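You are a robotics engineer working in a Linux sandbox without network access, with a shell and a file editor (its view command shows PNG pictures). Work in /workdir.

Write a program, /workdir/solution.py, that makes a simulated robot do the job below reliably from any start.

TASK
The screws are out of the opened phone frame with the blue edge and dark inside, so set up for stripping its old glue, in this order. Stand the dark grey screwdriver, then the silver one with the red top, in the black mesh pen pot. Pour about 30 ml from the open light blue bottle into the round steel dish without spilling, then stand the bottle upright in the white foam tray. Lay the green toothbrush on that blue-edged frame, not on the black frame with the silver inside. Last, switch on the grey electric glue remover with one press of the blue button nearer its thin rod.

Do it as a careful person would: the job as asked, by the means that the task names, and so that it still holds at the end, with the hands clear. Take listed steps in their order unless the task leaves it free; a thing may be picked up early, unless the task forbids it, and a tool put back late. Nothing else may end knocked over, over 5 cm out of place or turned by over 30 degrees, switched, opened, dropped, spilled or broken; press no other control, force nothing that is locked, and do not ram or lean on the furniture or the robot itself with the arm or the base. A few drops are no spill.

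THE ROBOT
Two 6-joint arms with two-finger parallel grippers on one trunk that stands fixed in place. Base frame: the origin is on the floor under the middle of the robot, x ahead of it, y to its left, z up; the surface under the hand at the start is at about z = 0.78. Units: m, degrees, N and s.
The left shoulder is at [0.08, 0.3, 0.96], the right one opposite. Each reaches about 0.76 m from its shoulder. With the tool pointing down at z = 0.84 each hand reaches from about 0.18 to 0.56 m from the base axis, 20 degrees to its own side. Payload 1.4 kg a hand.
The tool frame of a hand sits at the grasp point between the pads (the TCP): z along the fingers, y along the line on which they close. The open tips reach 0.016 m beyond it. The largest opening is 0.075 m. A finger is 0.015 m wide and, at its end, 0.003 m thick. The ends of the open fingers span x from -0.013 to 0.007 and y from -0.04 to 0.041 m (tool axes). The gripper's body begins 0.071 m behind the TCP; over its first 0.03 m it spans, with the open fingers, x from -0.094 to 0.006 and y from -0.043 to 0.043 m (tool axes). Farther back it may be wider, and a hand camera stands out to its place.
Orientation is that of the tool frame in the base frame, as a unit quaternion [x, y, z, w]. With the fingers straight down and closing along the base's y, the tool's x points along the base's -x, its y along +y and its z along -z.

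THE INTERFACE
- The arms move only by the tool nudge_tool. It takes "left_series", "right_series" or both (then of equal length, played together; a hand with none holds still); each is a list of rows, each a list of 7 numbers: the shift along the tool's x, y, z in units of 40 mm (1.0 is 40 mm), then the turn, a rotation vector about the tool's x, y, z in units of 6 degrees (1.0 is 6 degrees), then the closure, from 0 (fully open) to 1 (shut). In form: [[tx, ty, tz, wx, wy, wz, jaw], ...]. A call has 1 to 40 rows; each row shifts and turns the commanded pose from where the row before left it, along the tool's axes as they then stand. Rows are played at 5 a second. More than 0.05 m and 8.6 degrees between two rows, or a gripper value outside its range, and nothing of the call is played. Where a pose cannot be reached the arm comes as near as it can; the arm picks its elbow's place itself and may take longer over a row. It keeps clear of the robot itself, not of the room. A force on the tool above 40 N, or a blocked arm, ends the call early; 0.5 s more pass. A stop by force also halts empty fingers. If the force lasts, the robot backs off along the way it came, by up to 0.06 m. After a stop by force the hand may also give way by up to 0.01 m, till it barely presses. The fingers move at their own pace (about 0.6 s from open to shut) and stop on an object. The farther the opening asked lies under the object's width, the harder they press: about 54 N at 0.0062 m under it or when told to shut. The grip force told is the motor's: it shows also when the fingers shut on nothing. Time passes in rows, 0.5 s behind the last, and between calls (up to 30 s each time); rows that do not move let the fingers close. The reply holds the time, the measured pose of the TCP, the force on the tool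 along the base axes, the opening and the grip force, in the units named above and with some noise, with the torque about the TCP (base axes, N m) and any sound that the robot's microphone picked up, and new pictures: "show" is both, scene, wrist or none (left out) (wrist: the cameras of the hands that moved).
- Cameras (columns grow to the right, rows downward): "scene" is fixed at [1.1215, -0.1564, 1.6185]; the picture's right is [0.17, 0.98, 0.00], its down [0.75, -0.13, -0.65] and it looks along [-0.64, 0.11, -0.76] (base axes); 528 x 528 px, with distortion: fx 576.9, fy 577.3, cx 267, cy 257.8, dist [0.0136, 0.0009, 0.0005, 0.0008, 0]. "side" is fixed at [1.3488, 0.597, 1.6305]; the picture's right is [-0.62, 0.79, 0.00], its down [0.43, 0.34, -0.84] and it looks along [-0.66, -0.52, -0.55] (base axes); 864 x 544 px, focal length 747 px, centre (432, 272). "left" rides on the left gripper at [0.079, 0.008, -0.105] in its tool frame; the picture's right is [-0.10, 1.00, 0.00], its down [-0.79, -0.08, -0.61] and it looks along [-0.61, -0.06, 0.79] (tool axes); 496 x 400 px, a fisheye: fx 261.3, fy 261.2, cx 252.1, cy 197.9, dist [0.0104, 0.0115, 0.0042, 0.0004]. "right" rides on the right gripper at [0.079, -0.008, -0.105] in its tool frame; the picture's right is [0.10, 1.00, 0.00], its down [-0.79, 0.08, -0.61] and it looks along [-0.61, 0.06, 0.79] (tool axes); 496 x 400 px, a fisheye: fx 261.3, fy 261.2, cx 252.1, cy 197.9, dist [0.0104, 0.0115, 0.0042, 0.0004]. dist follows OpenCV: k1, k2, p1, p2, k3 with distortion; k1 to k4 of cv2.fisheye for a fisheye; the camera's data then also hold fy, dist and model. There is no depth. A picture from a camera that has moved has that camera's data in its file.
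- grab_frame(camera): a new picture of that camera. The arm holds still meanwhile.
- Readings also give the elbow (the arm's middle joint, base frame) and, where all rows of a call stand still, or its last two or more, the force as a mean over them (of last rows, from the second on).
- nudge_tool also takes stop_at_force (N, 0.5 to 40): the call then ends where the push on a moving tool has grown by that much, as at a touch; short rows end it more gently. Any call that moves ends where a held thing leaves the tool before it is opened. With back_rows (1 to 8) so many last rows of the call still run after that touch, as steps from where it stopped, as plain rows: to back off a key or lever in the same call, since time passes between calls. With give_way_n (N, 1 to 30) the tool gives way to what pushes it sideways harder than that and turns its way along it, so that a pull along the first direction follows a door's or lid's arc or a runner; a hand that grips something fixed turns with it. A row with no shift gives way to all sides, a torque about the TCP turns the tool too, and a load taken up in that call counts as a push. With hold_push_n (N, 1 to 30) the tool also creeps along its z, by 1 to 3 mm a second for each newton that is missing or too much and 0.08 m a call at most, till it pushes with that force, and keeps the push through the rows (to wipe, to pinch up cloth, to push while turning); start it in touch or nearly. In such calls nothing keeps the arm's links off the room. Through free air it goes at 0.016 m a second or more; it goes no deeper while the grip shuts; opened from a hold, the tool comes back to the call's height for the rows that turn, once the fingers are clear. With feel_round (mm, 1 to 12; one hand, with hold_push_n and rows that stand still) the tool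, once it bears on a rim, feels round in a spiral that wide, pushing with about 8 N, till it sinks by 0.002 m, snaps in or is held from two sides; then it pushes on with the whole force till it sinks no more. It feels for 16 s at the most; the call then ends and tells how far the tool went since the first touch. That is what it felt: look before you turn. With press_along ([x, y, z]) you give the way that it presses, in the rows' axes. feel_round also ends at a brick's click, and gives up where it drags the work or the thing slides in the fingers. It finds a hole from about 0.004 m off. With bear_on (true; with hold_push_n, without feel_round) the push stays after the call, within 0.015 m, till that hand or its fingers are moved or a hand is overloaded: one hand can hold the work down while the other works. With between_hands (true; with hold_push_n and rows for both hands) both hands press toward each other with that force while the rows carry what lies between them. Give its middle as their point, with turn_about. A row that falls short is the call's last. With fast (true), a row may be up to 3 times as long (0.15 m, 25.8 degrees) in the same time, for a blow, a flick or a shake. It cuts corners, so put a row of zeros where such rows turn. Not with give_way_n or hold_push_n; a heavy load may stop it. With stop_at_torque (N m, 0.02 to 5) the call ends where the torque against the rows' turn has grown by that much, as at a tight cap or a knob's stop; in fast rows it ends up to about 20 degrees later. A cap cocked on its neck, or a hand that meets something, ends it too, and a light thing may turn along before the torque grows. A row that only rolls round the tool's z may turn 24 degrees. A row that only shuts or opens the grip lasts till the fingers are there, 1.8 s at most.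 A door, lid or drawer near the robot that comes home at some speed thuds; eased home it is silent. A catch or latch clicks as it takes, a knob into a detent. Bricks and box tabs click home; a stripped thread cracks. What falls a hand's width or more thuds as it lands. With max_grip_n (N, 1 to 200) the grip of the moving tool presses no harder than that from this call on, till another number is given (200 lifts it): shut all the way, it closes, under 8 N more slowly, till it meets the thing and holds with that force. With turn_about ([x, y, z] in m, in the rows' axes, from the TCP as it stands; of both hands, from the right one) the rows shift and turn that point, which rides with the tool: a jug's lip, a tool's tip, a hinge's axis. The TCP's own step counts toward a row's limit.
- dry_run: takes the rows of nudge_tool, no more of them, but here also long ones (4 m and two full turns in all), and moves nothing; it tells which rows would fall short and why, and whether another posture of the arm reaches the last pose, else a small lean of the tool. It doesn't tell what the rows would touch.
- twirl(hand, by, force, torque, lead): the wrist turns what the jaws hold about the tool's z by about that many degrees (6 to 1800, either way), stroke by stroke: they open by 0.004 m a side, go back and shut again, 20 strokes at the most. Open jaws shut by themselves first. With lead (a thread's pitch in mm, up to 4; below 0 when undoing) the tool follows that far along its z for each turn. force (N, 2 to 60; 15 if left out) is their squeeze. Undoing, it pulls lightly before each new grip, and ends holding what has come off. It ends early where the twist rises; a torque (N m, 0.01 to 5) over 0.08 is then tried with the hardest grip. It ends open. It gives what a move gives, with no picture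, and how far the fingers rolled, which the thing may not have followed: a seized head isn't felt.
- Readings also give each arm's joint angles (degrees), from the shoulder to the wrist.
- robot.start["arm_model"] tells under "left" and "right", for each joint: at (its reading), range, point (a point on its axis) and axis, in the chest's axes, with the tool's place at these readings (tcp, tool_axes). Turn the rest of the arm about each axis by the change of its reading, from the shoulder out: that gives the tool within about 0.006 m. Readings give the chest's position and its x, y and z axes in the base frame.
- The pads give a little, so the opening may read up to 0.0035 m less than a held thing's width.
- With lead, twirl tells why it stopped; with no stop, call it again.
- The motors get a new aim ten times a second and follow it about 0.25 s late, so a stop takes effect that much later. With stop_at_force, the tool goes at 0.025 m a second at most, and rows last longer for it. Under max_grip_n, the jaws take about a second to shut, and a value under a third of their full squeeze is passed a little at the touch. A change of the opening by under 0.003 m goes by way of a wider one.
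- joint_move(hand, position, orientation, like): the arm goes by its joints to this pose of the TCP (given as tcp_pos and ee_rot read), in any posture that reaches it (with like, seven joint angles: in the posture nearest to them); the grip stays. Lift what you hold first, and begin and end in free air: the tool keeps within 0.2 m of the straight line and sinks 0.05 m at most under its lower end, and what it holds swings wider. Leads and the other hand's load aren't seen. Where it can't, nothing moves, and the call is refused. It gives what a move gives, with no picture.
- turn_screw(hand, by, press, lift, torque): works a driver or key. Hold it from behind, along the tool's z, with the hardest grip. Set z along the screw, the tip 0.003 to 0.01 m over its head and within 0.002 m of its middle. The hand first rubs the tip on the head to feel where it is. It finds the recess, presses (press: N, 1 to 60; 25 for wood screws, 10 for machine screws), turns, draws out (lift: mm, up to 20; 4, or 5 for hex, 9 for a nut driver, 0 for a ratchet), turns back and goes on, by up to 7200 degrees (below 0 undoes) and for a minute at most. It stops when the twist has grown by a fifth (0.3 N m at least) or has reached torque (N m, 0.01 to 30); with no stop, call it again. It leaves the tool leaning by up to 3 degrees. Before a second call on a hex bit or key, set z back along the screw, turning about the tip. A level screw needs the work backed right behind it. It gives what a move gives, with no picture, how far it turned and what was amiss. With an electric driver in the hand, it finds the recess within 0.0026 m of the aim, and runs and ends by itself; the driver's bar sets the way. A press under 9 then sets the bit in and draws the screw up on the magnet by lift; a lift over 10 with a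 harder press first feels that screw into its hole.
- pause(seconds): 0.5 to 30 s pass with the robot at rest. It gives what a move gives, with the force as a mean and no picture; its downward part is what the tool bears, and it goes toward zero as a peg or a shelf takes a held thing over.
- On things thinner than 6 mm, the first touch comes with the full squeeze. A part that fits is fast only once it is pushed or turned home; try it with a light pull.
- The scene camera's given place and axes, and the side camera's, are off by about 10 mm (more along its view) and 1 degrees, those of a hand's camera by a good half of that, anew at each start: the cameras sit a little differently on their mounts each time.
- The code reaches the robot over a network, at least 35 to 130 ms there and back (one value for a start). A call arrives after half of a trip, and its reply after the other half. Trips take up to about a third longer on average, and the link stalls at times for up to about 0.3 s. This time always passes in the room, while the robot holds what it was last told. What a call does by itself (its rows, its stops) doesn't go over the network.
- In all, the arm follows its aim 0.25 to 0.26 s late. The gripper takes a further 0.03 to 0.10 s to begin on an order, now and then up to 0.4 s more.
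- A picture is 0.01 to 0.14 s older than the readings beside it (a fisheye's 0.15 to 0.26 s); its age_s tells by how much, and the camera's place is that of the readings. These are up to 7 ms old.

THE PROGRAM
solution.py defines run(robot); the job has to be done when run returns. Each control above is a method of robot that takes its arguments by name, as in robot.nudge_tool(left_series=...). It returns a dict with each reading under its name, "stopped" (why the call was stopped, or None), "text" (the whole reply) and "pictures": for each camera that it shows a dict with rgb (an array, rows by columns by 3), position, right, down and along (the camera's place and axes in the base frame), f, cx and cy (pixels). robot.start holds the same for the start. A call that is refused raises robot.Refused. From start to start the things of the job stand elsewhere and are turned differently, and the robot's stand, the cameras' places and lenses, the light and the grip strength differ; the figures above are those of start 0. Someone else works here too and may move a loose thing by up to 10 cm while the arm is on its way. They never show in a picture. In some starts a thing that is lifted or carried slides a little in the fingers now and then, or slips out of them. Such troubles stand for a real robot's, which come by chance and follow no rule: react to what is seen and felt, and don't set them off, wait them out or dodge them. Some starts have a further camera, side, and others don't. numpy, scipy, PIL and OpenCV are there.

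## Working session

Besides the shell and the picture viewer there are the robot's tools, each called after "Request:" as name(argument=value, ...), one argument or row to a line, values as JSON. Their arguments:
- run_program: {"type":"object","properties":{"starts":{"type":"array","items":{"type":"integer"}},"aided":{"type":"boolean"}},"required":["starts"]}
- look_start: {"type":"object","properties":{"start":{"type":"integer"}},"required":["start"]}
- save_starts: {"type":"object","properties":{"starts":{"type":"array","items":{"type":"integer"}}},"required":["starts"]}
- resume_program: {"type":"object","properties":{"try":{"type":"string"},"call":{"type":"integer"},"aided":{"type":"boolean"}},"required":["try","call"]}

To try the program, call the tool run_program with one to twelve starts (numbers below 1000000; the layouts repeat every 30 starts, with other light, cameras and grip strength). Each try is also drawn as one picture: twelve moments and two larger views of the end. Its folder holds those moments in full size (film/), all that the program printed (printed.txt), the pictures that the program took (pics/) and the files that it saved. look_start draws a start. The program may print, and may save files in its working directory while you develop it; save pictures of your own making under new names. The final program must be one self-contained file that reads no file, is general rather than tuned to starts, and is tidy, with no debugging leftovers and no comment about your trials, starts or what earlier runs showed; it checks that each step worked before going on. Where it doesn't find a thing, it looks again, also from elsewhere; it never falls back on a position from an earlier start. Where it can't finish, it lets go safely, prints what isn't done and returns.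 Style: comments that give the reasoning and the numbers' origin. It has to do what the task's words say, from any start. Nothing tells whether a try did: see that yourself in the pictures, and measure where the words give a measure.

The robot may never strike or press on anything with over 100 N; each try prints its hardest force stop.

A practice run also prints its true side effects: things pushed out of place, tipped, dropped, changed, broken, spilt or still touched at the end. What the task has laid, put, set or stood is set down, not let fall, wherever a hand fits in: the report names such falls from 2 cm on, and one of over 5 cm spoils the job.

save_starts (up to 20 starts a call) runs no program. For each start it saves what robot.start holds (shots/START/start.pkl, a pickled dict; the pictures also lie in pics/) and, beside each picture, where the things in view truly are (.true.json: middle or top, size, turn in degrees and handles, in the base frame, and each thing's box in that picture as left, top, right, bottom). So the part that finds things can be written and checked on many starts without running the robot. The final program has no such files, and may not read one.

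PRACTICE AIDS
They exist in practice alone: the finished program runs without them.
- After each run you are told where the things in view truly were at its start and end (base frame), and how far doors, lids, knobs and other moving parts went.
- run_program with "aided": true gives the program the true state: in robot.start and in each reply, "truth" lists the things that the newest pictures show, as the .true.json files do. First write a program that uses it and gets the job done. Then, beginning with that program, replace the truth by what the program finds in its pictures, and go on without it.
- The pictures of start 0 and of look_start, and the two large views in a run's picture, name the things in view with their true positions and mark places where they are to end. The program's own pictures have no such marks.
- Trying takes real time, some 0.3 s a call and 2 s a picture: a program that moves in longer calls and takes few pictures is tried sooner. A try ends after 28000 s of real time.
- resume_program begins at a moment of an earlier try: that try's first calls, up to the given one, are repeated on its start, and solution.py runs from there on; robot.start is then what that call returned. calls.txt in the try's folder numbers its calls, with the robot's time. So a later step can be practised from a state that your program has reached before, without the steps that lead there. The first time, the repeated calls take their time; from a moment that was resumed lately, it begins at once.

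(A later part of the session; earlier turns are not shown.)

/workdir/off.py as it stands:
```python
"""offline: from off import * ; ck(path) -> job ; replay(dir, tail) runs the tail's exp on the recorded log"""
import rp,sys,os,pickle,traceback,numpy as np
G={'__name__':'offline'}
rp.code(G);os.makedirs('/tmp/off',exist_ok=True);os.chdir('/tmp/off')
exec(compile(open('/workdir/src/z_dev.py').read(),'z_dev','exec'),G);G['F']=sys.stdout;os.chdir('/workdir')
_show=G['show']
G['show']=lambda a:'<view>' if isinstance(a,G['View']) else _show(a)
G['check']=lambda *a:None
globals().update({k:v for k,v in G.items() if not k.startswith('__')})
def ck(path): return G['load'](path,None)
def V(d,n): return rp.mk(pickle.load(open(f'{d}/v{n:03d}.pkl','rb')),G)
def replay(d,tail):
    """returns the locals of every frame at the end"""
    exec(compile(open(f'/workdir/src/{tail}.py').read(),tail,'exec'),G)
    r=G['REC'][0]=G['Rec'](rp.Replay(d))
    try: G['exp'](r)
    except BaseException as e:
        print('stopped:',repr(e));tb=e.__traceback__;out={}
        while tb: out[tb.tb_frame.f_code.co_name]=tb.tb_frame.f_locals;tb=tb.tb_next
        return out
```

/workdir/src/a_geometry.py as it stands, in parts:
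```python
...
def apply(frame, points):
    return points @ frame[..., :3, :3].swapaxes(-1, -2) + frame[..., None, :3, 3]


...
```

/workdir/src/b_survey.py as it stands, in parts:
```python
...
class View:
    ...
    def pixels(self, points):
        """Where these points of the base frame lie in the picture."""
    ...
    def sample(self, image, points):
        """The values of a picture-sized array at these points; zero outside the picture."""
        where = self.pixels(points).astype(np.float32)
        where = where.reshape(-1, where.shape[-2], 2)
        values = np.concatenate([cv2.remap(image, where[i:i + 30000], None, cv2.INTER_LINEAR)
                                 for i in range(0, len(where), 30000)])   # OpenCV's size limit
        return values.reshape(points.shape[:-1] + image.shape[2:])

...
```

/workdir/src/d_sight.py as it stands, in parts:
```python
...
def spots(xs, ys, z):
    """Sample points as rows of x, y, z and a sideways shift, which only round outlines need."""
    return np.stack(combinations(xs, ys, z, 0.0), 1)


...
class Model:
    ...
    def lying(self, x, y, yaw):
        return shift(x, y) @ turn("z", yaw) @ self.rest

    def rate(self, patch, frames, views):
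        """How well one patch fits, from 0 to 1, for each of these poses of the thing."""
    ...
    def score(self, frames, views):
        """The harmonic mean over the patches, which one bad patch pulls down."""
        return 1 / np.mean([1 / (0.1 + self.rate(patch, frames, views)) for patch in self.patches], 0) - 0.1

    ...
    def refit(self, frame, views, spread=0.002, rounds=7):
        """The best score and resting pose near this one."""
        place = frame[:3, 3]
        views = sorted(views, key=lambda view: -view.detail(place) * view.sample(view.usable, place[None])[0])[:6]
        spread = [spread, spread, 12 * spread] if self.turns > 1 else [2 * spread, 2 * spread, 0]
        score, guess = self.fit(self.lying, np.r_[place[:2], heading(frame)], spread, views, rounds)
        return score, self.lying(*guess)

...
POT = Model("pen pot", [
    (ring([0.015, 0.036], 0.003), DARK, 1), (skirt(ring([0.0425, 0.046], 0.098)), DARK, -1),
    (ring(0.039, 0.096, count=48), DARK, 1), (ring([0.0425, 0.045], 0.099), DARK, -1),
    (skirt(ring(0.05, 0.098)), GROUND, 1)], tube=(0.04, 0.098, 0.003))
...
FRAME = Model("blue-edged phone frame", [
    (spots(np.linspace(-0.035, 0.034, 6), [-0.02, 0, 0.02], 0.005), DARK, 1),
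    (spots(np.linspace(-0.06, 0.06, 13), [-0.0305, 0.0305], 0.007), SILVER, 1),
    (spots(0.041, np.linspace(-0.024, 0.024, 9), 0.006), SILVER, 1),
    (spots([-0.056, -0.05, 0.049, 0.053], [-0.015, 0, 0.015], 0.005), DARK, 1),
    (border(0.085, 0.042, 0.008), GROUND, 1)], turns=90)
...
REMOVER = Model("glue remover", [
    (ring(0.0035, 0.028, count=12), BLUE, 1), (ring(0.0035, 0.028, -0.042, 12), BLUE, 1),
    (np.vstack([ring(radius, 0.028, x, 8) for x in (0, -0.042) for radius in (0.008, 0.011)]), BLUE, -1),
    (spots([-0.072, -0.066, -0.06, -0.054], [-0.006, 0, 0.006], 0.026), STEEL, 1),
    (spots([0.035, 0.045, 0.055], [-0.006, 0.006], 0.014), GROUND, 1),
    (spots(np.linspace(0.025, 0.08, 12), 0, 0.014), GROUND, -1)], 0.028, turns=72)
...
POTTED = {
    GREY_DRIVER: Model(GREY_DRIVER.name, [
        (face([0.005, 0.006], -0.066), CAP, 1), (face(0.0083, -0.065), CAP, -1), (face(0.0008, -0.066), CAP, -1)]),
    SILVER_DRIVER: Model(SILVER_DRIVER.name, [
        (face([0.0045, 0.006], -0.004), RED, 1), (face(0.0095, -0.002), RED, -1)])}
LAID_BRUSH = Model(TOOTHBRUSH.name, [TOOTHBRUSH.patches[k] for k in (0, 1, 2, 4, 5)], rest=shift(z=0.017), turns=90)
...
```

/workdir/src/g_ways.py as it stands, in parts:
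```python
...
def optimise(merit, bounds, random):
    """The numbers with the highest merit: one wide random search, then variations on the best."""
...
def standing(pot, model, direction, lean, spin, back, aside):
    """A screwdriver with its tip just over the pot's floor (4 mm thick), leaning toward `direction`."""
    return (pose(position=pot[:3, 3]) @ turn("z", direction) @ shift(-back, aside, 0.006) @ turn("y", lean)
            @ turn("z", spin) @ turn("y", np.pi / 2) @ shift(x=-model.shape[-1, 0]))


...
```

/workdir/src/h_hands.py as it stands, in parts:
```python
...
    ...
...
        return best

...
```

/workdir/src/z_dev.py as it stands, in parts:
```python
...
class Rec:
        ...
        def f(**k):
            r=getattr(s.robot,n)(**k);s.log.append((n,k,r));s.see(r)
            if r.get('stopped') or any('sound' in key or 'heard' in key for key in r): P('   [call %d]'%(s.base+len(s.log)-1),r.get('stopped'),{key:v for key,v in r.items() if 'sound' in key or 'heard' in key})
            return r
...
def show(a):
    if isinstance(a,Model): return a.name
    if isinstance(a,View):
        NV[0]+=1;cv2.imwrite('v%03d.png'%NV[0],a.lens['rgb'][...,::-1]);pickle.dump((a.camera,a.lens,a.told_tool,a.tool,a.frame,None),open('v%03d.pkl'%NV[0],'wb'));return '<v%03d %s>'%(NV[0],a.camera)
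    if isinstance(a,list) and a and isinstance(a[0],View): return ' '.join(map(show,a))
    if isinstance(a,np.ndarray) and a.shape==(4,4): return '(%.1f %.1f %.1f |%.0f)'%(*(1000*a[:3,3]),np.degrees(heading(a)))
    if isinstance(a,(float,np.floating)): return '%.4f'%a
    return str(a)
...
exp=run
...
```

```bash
        return shift(z=np.array([0.05, 0])) @ places[np.asarray(number).astype(int)][..., None, :, :]
    return frames, [(0, len(places) - 0.01)]


def over_dish(dish):
    """Tilting about the lip, which stays 10 mm short of the dish's middle and as low as it can."""
    def frames(direction, spin, more_spin, height, tilts=(ENTRY_TILT, 65, 80, 96)):
        direction, spin, more_spin, height = (np.asarray(v)[..., None] for v in (direction, spin, more_spin, height))
        tilts = np.radians(tilts)
        # The foot stays 55 mm over the bench: the dish is 25 mm high and the arm may sag by 16 mm.
        lip = np.maximum(height, 0.055 + BOTTLE_LIP[2] * np.cos(tilts) + BOTTLE_LIP[0] * np.sin(tilts))
        return (pose(position=dish[:3, 3]) @ turn("z", direction) @ shift(x=-0.01, z=lip) @ turn("y", tilts)
                @ pose(position=-BOTTLE_LIP) @ turn("z", spin + more_spin * (tilts - 1.3)))
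    return frames, [(-np.pi, np.pi), (-np.pi, np.pi), (-0.6, 0.6), (0.066, 0.09)]


def stream_gap(tools, bottles):
    """How far the falling liquid stays beyond the fingers' tips or their slanted edges."""
    stream = apply(bottles, BOTTLE_LIP[None] * UP) - np.array([0.015, 0.035, 0.06])[:, None] * UP
    x, _, z = np.moveaxis(apply(inverse(tools), stream), -1, 0)
    return np.maximum(0.64 * z - 0.77 * x - 0.012, z - TIP).min((-1, -2))


def release_width(model):
    """How far the fingers open to let go: no wider than needed, as the pot's rim is close."""
    return 0.06 if model is BOTTLE else WIDTHS[model] + 0.012


def withdrawal(model, run):
    """The poses by which the open hand leaves, after it has put a thing down along `run`."""
    return run[..., (-1, 0), :, :] @ shift(z=-0.05 if model is BOTTLE else -0.015)


def carrying_merit(arm, model, hold, ways, numbers, before=()):
    """The merit of taking a thing along these ways; `hold` is its pose in the hand."""
    legs, load, terms = list(before), carried(hold, model.shape), []
    for frames, bounds in ways:
        things, numbers = frames(*numbers[:len(bounds)]), numbers[len(bounds):]
        run = things @ inverse(hold)[..., None, :, :]
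        legs.append((run, release_width(model), load, (model.name,)))
        if model.spills and things[0, -1, 2, 2] < 0.5:
            terms.append(stream_gap(run[:, 2:], things[:, 2:]) / 0.016)
        else:
            legs.append((withdrawal(model, run), release_width(model), NOTHING, (model.name,)))
    return soft_least(np.array([arm.merit(legs), *terms]))
EOF
cat > src/h_hands.py <<'EOF'


# ---------------------------------------------------------------------------
# Finding, taking and putting down
# ---------------------------------------------------------------------------

class Handler(Cell):
    SURE = 0.68                            # things score 0.8 and more in close pictures, and others under 0.6
    EXTENT = (0.05, -0.9), (0.9, 0.7)      # the part of the bench that the arms can reach
    ROOMY = 0.33                           # a plan with this merit leaves the fingers some 6 mm

    def __init__(self, robot):
        super().__init__(robot)
        self.places = {}   # model -> its pose, as last seen
        self.potted = {}   # screwdriver -> its pose from the pot's foot
        self.random = np.random.default_rng(0)

    # -- finding

    def remember(self, model, frame):
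        self.places[model] = frame
        if model.tube:
            self.room.note_tube(model.name, frame[:2, 3], *model.tube)
        for driver, inside in self.potted.items():
            self.room.shapes[driver.name] = carried(pose(position=self.places[POT][:3, 3]) @ inside, driver.shape)

    def take_stock(self):
        views = self.survey.views
        tops = {level: TopView(views, level, *self.EXTENT) for level in {model.level for model in THINGS}}
        for model in THINGS:
            for _, frame in model.find(views, tops[model.level])[:1]:
                self.remember(model, frame)

    def guesses(self, model):
        """Where to look for a thing: where it was last, then what new and ever wider looks suggest."""
        if model in self.places:
            yield self.places[model]
        for wider in (0, 3):
            known = len(self.survey.views)
            for arm in self.arms.values():
                if wider and not arm.thing:
                    self.look_round(arm, wider)
                self.park(arm)
            views = self.watch() + self.survey.views[known:]
            for score, frame in model.find(views, TopView(views, model.level, *self.EXTENT))[:2]:
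                note("guess", model, score, frame)  #D
                if score > 0.45:
                    yield frame

    @staticmethod
    def nearby(model, guess, views):
        """The best score and pose at the guess, or else within 0.2 m of it."""
        best = model.refit(guess, views, 0.003)
        if best[0] < 0.8:
            top = TopView(views, model.level, guess[:2, 3] - 0.2, guess[:2, 3] + 0.2)
            best = max([best, *model.find(views, top)], key=lambda fit: fit[0])
        return best

    def locate(self, model):
        """Where a thing is now, from two new close pictures; they are returned too."""
        for guess in self.guesses(model):
            for _ in range(3):
                middle = apply(guess, model.shape[:, :3]).mean(0)
                far = 0.25 if model is POT else 0.19   # the fingers stay above the pot's rim
                views = [self.peek(middle, far=far)]
                views.append(self.peek(middle, 0.6, far=far, avoid=views))
                score, frame = self.nearby(model, guess, views)
                note("locate", model, score, frame, views)  #D
                if score > self.SURE and apart(frame, guess) < 0.02:
                    self.remember(model, frame)
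                    return frame, views
                # It has been moved, perhaps between the two pictures.
                score, guess = self.nearby(model, guess, views[-1:] + self.watch())
                note("moved?", model, score, guess)  #D
                if score < 0.6:
                    break
                self.remember(model, guess)
        raise Setback(f"the {model.name} is not to be found")

    def still_there(self, model, views):
        score, frame = model.refit(self.places[model], views, 0.003)
        note("there?", model, score, drift(frame, self.places[model]), views)  #D
        return score > 0.62 and drift(frame, self.places[model]) < 0.008

    def free_places(self, model):
        """Resting poses on the bare bench, with 25 mm of room all round."""
        top = TopView(self.watch(), 0.0, *self.EXTENT)
        parts, _ = ndimage.label(likeness(top.tones, BARE) * top.tones[..., 3] < 0.5)
        bare = (parts == 0) | (np.bincount(parts.ravel())[parts] < 12)   # specks of dirt do not count
        room = ndimage.distance_transform_edt(bare, sampling=top.CELL).astype(np.float32)
        cells = top.grid[::12, ::12][room[::12, ::12] > 0.025]
        cell, yaw = combinations(np.arange(len(cells)), np.arange(16) * np.pi / 8)
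        places = model.lying(*cells[cell, :2].T, yaw)
        if len(places):
            places = places[(top.sample(room, apply(places, model.shape[:, :3])) - model.shape[:, 3]).min(1) > 0.02]
        return places

    # -- planning

    def best_of(self, merit, bounds):
        """The random search can get stuck, so it starts anew while the plan is tight."""
        results = [optimise(merit, bounds, self.random)]
        while len(results) < 4 and -5 < max(value for value, _ in results) < 0.55:
            results.append(optimise(merit, bounds, self.random))
        return max(results, key=lambda result: result[0])

    def plan_grasp(self, model, frame, ways, opening):
        """The merit, the arm and the grasp with which both taking a thing and these ways go best."""
        tools, bounds = clasp(frame) if model is BOTTLE else pinch(model, frame)
        options = []
        for arm in self.arms.values():
            def merit(numbers):
                tool = tools(*numbers[:len(bounds)])
                taking = tool[:, None] @ shift(z=np.array([-0.06, 0])), opening, NOTHING, (model.name,)
                return carrying_merit(arm, model, inverse(tool) @ frame, ways, numbers[len(bounds):], [taking])
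            value, numbers = self.best_of(merit, bounds + [bound for _, more in ways for bound in more])
            note("plan", model, arm.side, value, numbers)  #D
            options.append((value, arm, tools(*numbers[:len(bounds)])))
        return max(options, key=lambda option: option[0])

    def plan_way(self, arm, way):
        """The best numbers for a way, with the thing as it lies in the hand."""
        value, numbers = self.best_of(lambda numbers: carrying_merit(arm, arm.thing, arm.hold, [way], numbers), way[1])
        note("way", arm.thing, arm.side, value, numbers)  #D
        if value < 0.05:
            raise Setback(f"the {arm.thing.name} cannot get there as it is held")
        return numbers

    @staticmethod
    def elbow_room(model, frame, views):
        """The opening and the sideways shift that fit between a slim thing and its neighbours."""
        along, width, _ = PINCHES[model]
        steps, edges = np.arange(width / 2 + 0.004, width / 2 + 0.024, 0.001), []
        for sign in (-1, 1):
            points = apply(frame, plan_grid(along + np.array([-0.006, 0, 0.006]), sign * steps, 0))
            bare = np.max([view.sample(view.ground, points).mean(0) for view in views], 0) > 0.5
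            free = steps[np.argmin(np.r_[bare[:-1], False])]
            # The fingertip is 4 mm thick; it goes midway, but 3 to 9 mm from the thing.
            edges.append(sign * np.clip((width / 2 + free - 0.004) / 2, width / 2 + 0.003, width / 2 + 0.009))
        return edges[1] - edges[0], np.mean(edges)

    def turning_plan(self, model, frame, ways, opening):
        """A grasp for laying a screwdriver on a free place, from where the pot is easier to reach.

        The hand can only tip it upright with ease if the tip points away from the arm's base.
        """
        places, options = self.free_places(model), []
        lines = unit(places[:, None, :2, 3] - [arm.chain.base[:2] for arm in self.arms.values()])
        places = places[(lines @ places[:, :2, :1]).max((1, 2), initial=0) > 0.97]
        places = places[np.argsort(apart(places, self.places[POT]) + apart(places, frame))]
        while len(places) and len(options) < 6 and not any(option[0] > 0.6 for option in options):
            way = onto_bench(places[:1])
            first, arm, tool = self.plan_grasp(model, frame, [way], opening)
            options.append((min(first, self.plan_grasp(model, places[0], ways, opening)[0]), arm, tool, way))
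            places = places[apart(places, places[0]) > 0.05]
        return max(options, key=lambda option: option[0], default=(0, None, None, None))

    # -- taking

    def fetch(self, model, ways, may_turn=False):
        """Find a thing and take it in a way that suits what is to follow; returns the arm."""
        frame, views = self.locate(model)
        opening, aside = (FULL_OPEN, 0.0) if model is BOTTLE else self.elbow_room(model, frame, views)
        for arm in self.arms.values():
            self.park(arm)
        merit, arm, tool = self.plan_grasp(model, frame, ways, opening)
        if may_turn and merit < self.ROOMY:
            better, *plan, way = self.turning_plan(model, frame, ways, opening)
            if better > merit + 0.1:
                self.take(*plan, model, frame, opening, aside)
                self.remember(model, self.deliver(plan[0], lambda _: way))
                return self.fetch(model, ways)
        if merit < 0.1:
            raise Setback(f"no hand can take the {model.name} to its place")
        self.take(arm, tool, model, frame, opening, aside)
        return arm

    def take(self, arm, tool, model, frame, opening, aside):
        """Grasp a thing and lift it."""
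        hold = inverse(tool) @ frame
        self.park(arm.other)
        arm.opening = max(opening, 0.05)
        arm.travel(tool @ shift(z=-0.06))
        view = arm.look()
        score, seen = model.refit(frame, [view])
        note("hover", model, score, seen, drift(seen, frame), view)  #D
        if score < 0.6 or drift(seen, frame) > 0.012:
            raise Setback(f"the {model.name} is no longer where it was")
        # This picture is taken in nearly the posture of the grasp, so it has the last word sideways.
        across = tool[:3, 1] * ((seen @ inverse(hold) - tool)[:3, 3] @ tool[:3, 1])
        tool = pose(position=across + aside * frame[:3, 1]) @ tool
        arm.opening = opening
        arm.line(tool @ shift(z=-0.025))
        arm.settle(tool @ shift(z=-0.02), 0.002)
        miss = arm.settle(tool)
        note("down", model, miss, arm.tool)  #D
        if miss > 0.005:
            raise Setback(f"something is in the way of the fingers at the {model.name}")
        arm.grip(0.0)
        note("shut", model, arm.width)  #D
        if not self.fits(arm, model):
            raise Setback(f"the fingers did not close on the {model.name}")
        # The pads centre the thing and square it, so only its place between them is in question.
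        actual = inverse(arm.tool) @ frame
        swing = turn("y", rotvec(actual @ inverse(hold))[1])
        arm.carry(model, pose((swing @ hold)[:3, :3], actual[:3, 3] * [1, 0, 1]))
        self.room.tubes.pop(model.name, None)
        arm.line(shift(z=0.075 if model is BOTTLE else 0.04) @ arm.tool, GENTLE)
        self.check_hold(arm, arm.look())

    @staticmethod
    def fits(arm, model):
        """Whether the opening is that of the thing; the pads give by up to 3.5 mm."""
        return WIDTHS[model] - 0.0055 < arm.width < WIDTHS[model] + 0.004

    def check_hold(self, arm, view):
        """Make sure that the thing is still in the hand; returns whether it lies there as before."""
        model = arm.thing
        note("hold", model, arm.width, view, arm.hold)  #D
        if arm.width < 0.003:
            arm.carry(None)
            raise Setback(f"the {model.name} has slipped out of the fingers")
        return True

    # -- putting down

    def approach(self, arm, way_to, target):
        """Bring the held thing to where its way to the target begins; returns that way and its numbers.

        On the way there the target may be moved or the thing may slide, so both are looked at again.
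        """
        confirmed = target is None
        for _ in range(5):
            way = way_to(self.places.get(target))
            self.park(arm.other)
            numbers = self.plan_way(arm, way)
            entry = way[0](*numbers)[0] @ inverse(arm.hold)
            arm.travel(entry)
            arm.settle(entry, 0.003)
            view = arm.look()
            if not self.check_hold(arm, view):
                continue
            if confirmed or self.still_there(target, [view, *self.watch()]):
                return way[0], numbers
            before = self.places[target]
            confirmed = drift(self.locate(target)[0], before) < 0.005   # then the arm only hid it
        raise Setback(f"the {arm.thing.name} cannot be lined up with its place")

    def deliver(self, arm, way_to, target=None):
        """Put the held thing down and withdraw; returns the pose in which it was let go."""
        model = arm.thing
        frames, numbers = self.approach(arm, way_to, target)
        run = frames(*numbers) @ inverse(arm.hold)
        arm.line(blend(run[-1], run[0], 0.008 / apart(run[-1], run[0])), GENTLE)
        miss = arm.settle(run[-1], 0.0015)
        view = arm.look()  #D
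        note("put", model, miss, arm.width, view)  #D
        if target: self.still_there(target, [view, *self.watch()])  #D
        if miss > 0.012:
            raise Setback(f"the {model.name} met something on its way down")
        arm.grip(release_width(model))
        arm.carry(None)
        for tool in withdrawal(model, run):
            arm.line(tool, GENTLE)
        return frames(*numbers)[-1]

    def recover(self):
        """After a setback: put down whatever is held, on a free place, and take both hands away."""
        for arm in self.arms.values():
            if not arm.thing and arm.width < FULL_OPEN - 0.01:
                arm.grip(arm.width + 0.01)
            if arm.tool[2, 3] < BENCH + 0.13:
                try:
                    arm.line(shift(z=0.04 if arm.thing else 0.01) @ arm.tool @ shift(z=0 if arm.thing else -0.04), GENTLE)
                except Setback:
                    pass   # the way to the rest pose is planned from wherever the hand is
            self.park(arm)
        for arm in self.arms.values():
            model = arm.thing
            if model:
                way = onto_bench(np.array([self.places[model], *self.free_places(model)]))
                self.remember(model, self.deliver(arm, lambda _: way))
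                self.park(arm)
EOF
cat > src/i_job.py <<'EOF'


# ---------------------------------------------------------------------------
# The job
# ---------------------------------------------------------------------------

class Job(Handler):
    WANTED = 30.0   # ml
    # Near the horizontal, one more degree tips out a wedge of the bottle's inside: 32 mm wide
    # and from 22 to 122 mm behind the lip, which makes 4 ml. At other tilts it is less.
    FLOW = 4.0
    FIRST_TILT = 80.0   # degrees; even a full bottle has given less than 20 ml by then

    def __init__(self, robot):
        super().__init__(robot)
        self.released = {}     # model -> the pose in which it was let go at its place
        self.gauge = None
        self.poured, self.tilted = 0.0, None   # ml in the dish; the bottle's greatest tilt so far
        self.dark_display = None

    def settle_in(self, model, target, way_to, seen, may_turn=False):
        """Bring a thing to its place, unless it is there already, and see that it is."""
        if model in self.released and seen():
            return
        arm = next((arm for arm in self.arms.values() if arm.thing is model), None)
        arm = arm or self.fetch(model, [way_to(self.locate(target)[0])], may_turn)
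        self.released[model] = self.deliver(arm, way_to, target)
        if model.tube:
            self.remember(model, self.released[model])
        if not seen():
            raise Setback(f"the {model.name} is not to be seen at the {target.name}")

    # -- the screwdrivers

    def in_pot(self, model):
        """Whether a screwdriver's cap shows at the pot's rim, as it does when the tip is on the floor."""
        views = []
        self.room.note_tube("screwdrivers", self.places[POT][:2, 3], 0.06, 0.135, 0.06)
        for slant in (0.0, 0.4, 0.4):
            views.append(self.peek(self.places[POT][:3, 3] + 0.08 * UP, slant, avoid=views))
            _, pot = self.nearby(POT, self.places[POT], views[-1:])

            def frames(direction, lean, back):
                return standing(pot, model, direction, lean, 0 * lean, back, 0 * lean)
            score, numbers = optimise(lambda numbers: POTTED[model].score(frames(*numbers), views[-1:]),
                                      [(-np.pi, np.pi), (0.2, 0.72), (0.02, 0.037)], self.random)
            note("in pot", model, score, numbers, pot, views[-1])  #D
            if score > self.SURE:
                self.potted[model] = pose(position=-pot[:3, 3]) @ frames(*numbers)
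                self.remember(POT, self.places[POT])
                break
        del self.room.tubes["screwdrivers"]
        return model in self.potted

    def stand_driver(self, model):
        self.settle_in(model, POT, lambda pot: into_pot(pot, model), lambda: self.in_pot(model), may_turn=True)

    # -- the bottle

    def measure(self, arm):
        """The millilitres in the dish, seen past the bottle from always the same place."""
        for _ in range(3):
            dish = self.places[DISH]
            lookout = self.gauge and pose(position=dish[:3, 3]) @ self.gauge.lookout
            if not (self.gauge and self.gauge.camera == arm.side and arm.slack(arm.chain.backward(lookout)) > 0.03
                    and arm.gap(arm.chain.backward(lookout)) > -0.02):
                # Refraction shifts the floor's picture the more, the lower the camera looks in.
                self.gauge, lookout = None, self.viewpoint([arm], dish[:3, 3] + 0.01 * UP, 0.92, 0.08, far=0.17)[1]
            arm.travel(lookout)
            arm.settle(lookout, 0.002)
            view = arm.look()
            self.check_hold(arm, view)
            if self.still_there(DISH, [view]):
                self.gauge = self.gauge or Gauge(view, dish, self.poured)
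                amount, match = self.gauge.read(view, dish)
                note("gauge", self.tilted, amount, match, dish)  #D
                return amount
            self.locate(DISH)
        raise Setback("the inside of the dish cannot be seen")

    def tip(self, arm, frames, numbers, aim):
        """Tilt the bottle to `aim` degrees, wait for the flow to end, and tilt it back."""
        def sweep(start, end, pace):
            tilts = np.linspace(start, end, 2 + int(abs(end - start) / 4))[1:]
            arm.drive(arm.chain.backward(frames(*numbers, tilts) @ inverse(arm.hold)), pace)

        def tilt():
            return np.degrees(np.arccos((arm.tool @ arm.hold)[2, 2]))

        # The soft joints are up to 2 degrees off their command, so the last bit is crept up on.
        command = aim - 3
        try:
            sweep(ENTRY_TILT, 70, GENTLE)
            sweep(70, command, CREEP)
            while tilt() < aim - 0.25 and command < aim + 4:
                step = np.clip(0.8 * (aim - tilt()), 0.3, 1.5)
                sweep(command, command + step, CREEP)
                command += step
            arm.send([arm.aim] * 25)   # the flow dies away within 5 s
            note("tipped", aim, command, tilt(), apply(arm.tool @ arm.hold, BOTTLE_LIP[None] * UP)[0] - self.places[DISH][:3, 3], arm.look())  #D
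        finally:
            reached = tilt()
            if self.poured:   # a reckoning, which stands only if the dish has to be gauged from a new place
                self.poured += self.FLOW * max(reached - self.tilted, 0)
            self.tilted = max(reached, self.tilted or 0)
            sweep(reached, ENTRY_TILT, GENTLE)

    def pour(self):
        """Tilt the bottle a little farther each time, and measure what is in the dish in between."""
        ways = [over_dish(self.locate(DISH)[0]), into_tray(self.locate(TRAY)[0])]
        arm = self.fetch(BOTTLE, ways)
        for _ in range(12):
            self.poured = self.measure(arm)
            missing = self.WANTED - self.poured
            if missing < 2.5:
                print(f"The dish holds about {self.poured:.0f} ml.")
                return
            # No step can give more than is missing; a long one is cut short for safety.
            step = missing / self.FLOW * (0.8 if missing > 10 else 1.0)
            self.tip(arm, *self.approach(arm, over_dish, DISH), self.tilted + step if self.tilted else self.FIRST_TILT)
            if self.tilted > 115:
                break
        raise Setback(f"the bottle gives no more than {self.poured:.0f} ml")

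    def rests(self, model, target, look, reach):
        """Whether a thing is seen with that look, no farther than `reach` from the target's middle."""
        views = []
        for slant in (0.3, 0.6, 0.0):
            guess = self.released[model]
            views.append(self.peek(apply(guess, model.shape[:, :3]).mean(0), slant, avoid=views))
            score, frame = self.nearby(look, look.lying(*guess[:2, 3], heading(guess)), views[-2:])
            _, place = self.nearby(target, self.places[target], views[-2:])
            offset = (inverse(place) @ frame)[:2, 3]
            note("rests", model, score, frame, _, place, offset, views[-1])  #D
            if score > self.SURE and (abs(offset) < reach).all():
                return True
        return False

    def stand_bottle(self):
        # The tray's floor is 170 by 80 mm and the bottle 37 mm wide.
        self.settle_in(BOTTLE, TRAY, into_tray, lambda: self.rests(BOTTLE, TRAY, STOOD_BOTTLE, (0.065, 0.024)))

    # -- the toothbrush and the glue remover

    def lay_toothbrush(self):
        # The frame is 150 by 72 mm.
        self.settle_in(TOOTHBRUSH, FRAME, onto_frame, lambda: self.rests(TOOTHBRUSH, FRAME, LAID_BRUSH, (0.04, 0.025)))

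    def display(self):
        """The glue remover's pose, and how bright the display between its buttons is."""
        frame, views = self.locate(REMOVER)
        points = apply(frame, spots(np.linspace(-0.031, -0.011, 30), np.linspace(-0.003, 0.003, 8), 0.0265)[:, :3])
        glow = np.mean([view.sample(view.smooth, points)[:, 1].mean() for view in views])
        note("display", glow)  #D
        return frame, glow

    def press(self, frame):
        """Press the power button with the shut fingertips; returns whether it clicked."""
        def tools(spin, pitch, roll):
            slanted = turn("z", spin) @ turn("y", pitch) @ turn("x", roll) @ DOWN
            # The lowest part of the fingertips (10 by 6 mm) is to meet the button's middle, 28 mm up.
            low = np.clip(-10 * slanted[..., 2, :2], -1, 1) * [0.005, 0.003]
            return pose(position=frame[:3, 3] + 0.028 * UP) @ slanted @ shift(-0.001 - low[..., 0], -low[..., 1], -TIP)

        options = []
        for arm in self.arms.values():
            self.park(arm)
        for arm in self.arms.values():
            def merit(numbers):
                run = shift(z=np.array([0.05, -0.003])) @ tools(*numbers)[:, None]
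                return arm.merit([(run, 0.0, NOTHING, ())]) - 0.5 * np.hypot(*numbers[1:])
            value, numbers = self.best_of(merit, [(-np.pi, np.pi), (-0.5, 0.5), (-0.3, 0.3)])
            note("plan", arm.side, value, numbers)  #D
            options.append((value, arm, tools(*numbers)))
        value, arm, tool = max(options, key=lambda option: option[0])
        if value < 0:
            raise Setback("no hand can reach the power button")
        arm.opening = 0.05
        arm.travel(shift(z=0.05) @ tool)
        view = arm.look()
        score, seen = REMOVER.refit(frame, [view])
        note("hover", REMOVER, score, seen, drift(seen, frame), view)  #D
        if score < 0.6 or drift(seen, frame) > 0.008:
            raise Setback("the glue remover is no longer where it was")
        tool = pose(position=(seen - frame)[:3, 3] / 2) @ tool
        arm.grip(0.0)
        arm.line(shift(z=0.02) @ tool, GENTLE)
        arm.settle(shift(z=0.012) @ tool, 0.002)
        arm.settle(shift(z=0.006) @ tool)
        # Down in small steps, never back, so that there is one press only. The soft joints
        # give about 1 mm for each newton, so even the last step presses with under 15 N.
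        start = arm.aim
        for depth in np.arange(0.002, 0.025, 0.002):
            arm.send([shift(z=-depth) @ start])
            note("press", depth, (arm.tool - tool)[:3, 3], arm.reply[arm.side + "_ft_force"])  #D
            if "click" in arm.reply.get("heard", ""):
                self.clicked = True
                break
        arm.line(shift(z=0.05) @ tool, GENTLE)

    def switch_on(self):
        """One press only: a second one would switch it off again."""
        frame, glow = self.display()
        self.dark_display = self.dark_display or glow
        if not self.clicked and glow < 1.3 * self.dark_display:
            self.press(frame)
            _, glow = self.display()
        if not self.clicked and glow < 1.3 * self.dark_display:
            raise Setback("the power button gave no click and the display is still dim")


def run(robot):
    job = Job(robot)
    todo = [("get to know the bench", job.get_bearings), ("find the things", job.take_stock),
            ("stand the dark grey screwdriver in the pen pot", lambda: job.stand_driver(GREY_DRIVER)),
            ("stand the silver screwdriver in the pen pot", lambda: job.stand_driver(SILVER_DRIVER)),
            ("pour 30 ml into the steel dish", job.pour),
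            ("stand the bottle in the foam tray", job.stand_bottle),
            ("lay the toothbrush on the blue-edged frame", job.lay_toothbrush),
            ("switch on the glue remover", job.switch_on)]
    work(job, todo)


def work(job, todo):
    setbacks = 0
    while todo and setbacks < 5:
        try:
            if setbacks:
                job.recover()
            else: check(job, todo[0][0].split()[0] + str(8 - len(todo)))  #D
            todo[0][1]()
            print("Done:", todo.pop(0)[0])
            setbacks = 0
        except (Setback, job.robot.Refused) as trouble:
            print(f"Could not {todo[0][0]}: {trouble}.")
            note("SETBACK", trouble)  #D
            setbacks += 1
    try:
        job.recover()
    except (Setback, job.robot.Refused) as trouble:
        print(f"The hands could not be cleared: {trouble}.")
    for task, _ in todo:
        print("Not done:", task)
EOF
python3 - <<'EOF'
s=open('/workdir/src/i_job.py').read()
s=s.replace("        self.dark_display = None\n","        self.clicked, self.dark_display = False, None\n")
open('/workdir/src/i_job.py','w').write(s)
s=open('/workdir/src/z_dev.py').read()
s=s.replace("def run(robot):\n","exp=run\ndef run(robot):\n")
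s=s.replace("""    def __init__(s,robot): s.robot""","""    def __init__(s,robot): s.robot""")
open('/workdir/src/z_dev.py','w').write(s)
EOF
echo > src/z_full.py; rm src/z_exp.py
cat > build.sh <<'EOF'
#!/bin/bash
cd /workdir
if [ -n "$1" ]; then cat src/[a-y]_*.py src/z_dev.py src/$1.py > solution.py; else cat src/[a-y]_*.py | grep -v '#D$' > solution.py; fi
python3 -m py_compile solution.py
EOF
./build.sh z_full; python3 -m pyflakes solution.py 2>&1 | head -20; grep -o '"heard[^,]*' -r runs/013_start0/printed.txt | head -2; python3 - <<'EOF'
import pickle
L=pickle.load(open('/workdir/runs/013_start0/log.pkl','rb'))
print(repr(L[181][2]['heard']), [k for k in L[181][2]])
print([t for t in L[61][2]['truth'] if 'screwdriver' in t['name']])
EOF
```

```text
python3.13: No module named pyflakes
'click' ['stopped', 'text', 'time', 'left_tcp_pos', 'left_ee_rot', 'left_ft_force', 'left_ft_torque', 'left_grip_width', 'left_grip_force', 'left_joint angles', 'left_elbow', 'right_tcp_pos', 'right_ee_rot', 'right_ft_force', 'right_ft_torque', 'right_grip_width', 'right_grip_force', 'right_joint angles', 'right_elbow', "right joints allow a turn about the tool's z of", 'chest position', 'chest axes', 'heard', 'truth', 'pictures']
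[{'name': 'grey precision screwdriver', 'centre': [0.39, 0.165, 0.819], 'size': [0.107, 0.014, 0.014], 'yaw': 125.0, 'tilt': 1, 'foot_top_z': [0.811, 0.827]}, {'name': 'silver precision screwdriver', 'centre': [0.486, 0.262, 0.786], 'size': [0.128, 0.011, 0.011], 'yaw': -148.0, 'tilt': 2, 'foot_top_z': [0.779, 0.794]}, {'name': 'grey screwdriver swivel top', 'centre': [0.424, 0.116, 0.82], 'moves': 'turns', 'axis': [-0.57, 0.82, -0.02], 'pivot': [0.427, 0.112, 0.82], 'now': 0.0, 'shut_open': [0.0, 360.0]}]
```

```bash
cd /workdir && cat > t_chk.py <<'EOF'
from off import *
import time
d='runs/013_start0';rnd=np.random.default_rng(0)
pot=POT.lying(.4075,.024,0)
for n in (8,16,24):
    v=V(d,n);s,p=Handler.nearby(POT,pot,[v]);print(n,'pot',round(s,2),p[:2,3])
    for m in POTTED:
        fr=lambda a,l,b: standing(p,m,a,l,0*l,b,0*l);t=time.time()
        sc,nu=optimise(lambda x:POTTED[m].score(fr(*x),[v]),[(-np.pi,np.pi),(.2,.72),(.02,.037)],rnd)
        print('  ',m.name,round(sc,2),nu,v.pixels(apply(fr(*nu),m.shape[:1,:3])),[round(float(POTTED[m].rate(q,fr(*nu)[None],[v])[0]),2) for q in POTTED[m].patches],round(time.time()-t,1))
v=V(d,24);s,f=Handler.nearby(LAID_BRUSH,LAID_BRUSH.lying(.453,-.118,np.radians(-32+11)),[v]);print('brush',s,show(f),[round(float(LAID_BRUSH.rate(q,f[None],[v])[0]),2) for q in LAID_BRUSH.patches])
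print('frame',*map(show,Handler.nearby(FRAME,FRAME.lying(.453,-.118,np.radians(-32)),[v])))
for n in (18,24,25):
    v=V(d,n);s,f=REMOVER.refit(REMOVER.lying(.462,-.209,np.radians(5)),[v])
    pts=apply(f,spots(np.linspace(-0.031,-0.011,30),np.linspace(-0.003,0.003,8),0.0265)[:,:3]);c=v.sample(v.smooth,pts);print(n,s,c.mean(0),np.percentile(c[:,1],[10,50,90,98]))
EOF
python3 t_chk.py
```

```text
8 pot 0.89 [0.408 0.021]
   dark grey screwdriver 0.95 [-1.653  0.406  0.021] [[304.965 130.025]] [0.93, 0.97, 0.95] 0.0
   silver screwdriver 0.67 [2.375 0.678 0.027] [[197.229 166.448]] [0.5, 0.98] 0.0
16 pot 0.94 [0.411 0.022]
   dark grey screwdriver 0.91 [-1.84   0.461  0.025] [[254.756  85.914]] [0.91, 0.85, 0.96] 0.0
   silver screwdriver 0.75 [-1.425  0.53   0.034] [[237.806  78.307]] [0.89, 0.64] 0.0
24 pot 0.8 [0.409 0.02 ]
   dark grey screwdriver 0.85 [-1.799  0.531  0.03 ] [[ 48.974 135.737]] [0.67, 0.97, 0.99] 0.0
   silver screwdriver 0.94 [-1.423  0.549  0.026] [[ 63.744 121.824]] [0.94, 0.95] 0.0
brush 0.8314730829644675 (454.6 -118.0 797.0 |-21) [0.99, 0.98, 0.96, 0.5, 0.99]
frame 0.9407 (452.4 -122.0 780.0 |-31)
18 0.8434298914775878 [38.909 57.838 76.871] [26.444 59.108 87.437 98.599]
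24 0.7512528818232476 [37.702 57.7   77.209] [ 21.878  60.2    92.098 102.688]
25 0.9792998222266726 [49.372 69.304 77.582] [  7.565  45.602 150.705 172.066]
```

```bash
cd /workdir && cat > t_chk2.py <<'EOF'
from off import *
d='runs/013_start0'
for n,(u,v_),r in ((16,(234,72),6),(24,(63,121),11),(16,(190,85),4),(24,(230,30),8),(8,(310,132),6),(16,(254,85),5)):
    v=V(d,n);a=np.arange(16)*np.pi/8
    t=v.tones[np.round(v_+r*np.sin(a)).astype(int),np.round(u+r*np.cos(a)).astype(int)]
    print(n,u,v_,np.exp(np.percentile(t[:,0],[10,50,90]))-4,np.percentile(t[:,1],[10,50,90]),np.percentile(t[:,2],[10,50,90]))
im=np.hstack([cv2.resize(V(d,n).lens['rgb'][y-40:y+40,x-40:x+40,::-1],None,fx=5,fy=5) for n,x,y in((8,305,130),(16,245,80),(24,55,128))]);cv2.imwrite('view/s.png',im)
EOF
python3 t_chk2.py
```

```text
16 234 72 [ 71.112  89.124 107.01 ] [0.726 0.855 1.325] [0.416 0.492 0.72 ]
24 63 121 [ 88.912 105.863 113.574] [0.827 0.896 0.951] [0.496 0.541 0.586]
16 190 85 [76.671 77.381 77.977] [0.672 0.676 0.683] [0.154 0.161 0.166]
24 230 30 [81.131 82.247 92.783] [0.496 0.67  0.682] [0.141 0.163 0.18 ]
8 310 132 [ 85.692 129.438 140.934] [0.049 0.094 0.121] [0.071 0.077 0.125]
16 254 85 [ 68.013  95.175 124.412] [-0.07   0.085  0.116] [0.047 0.081 0.125]
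```

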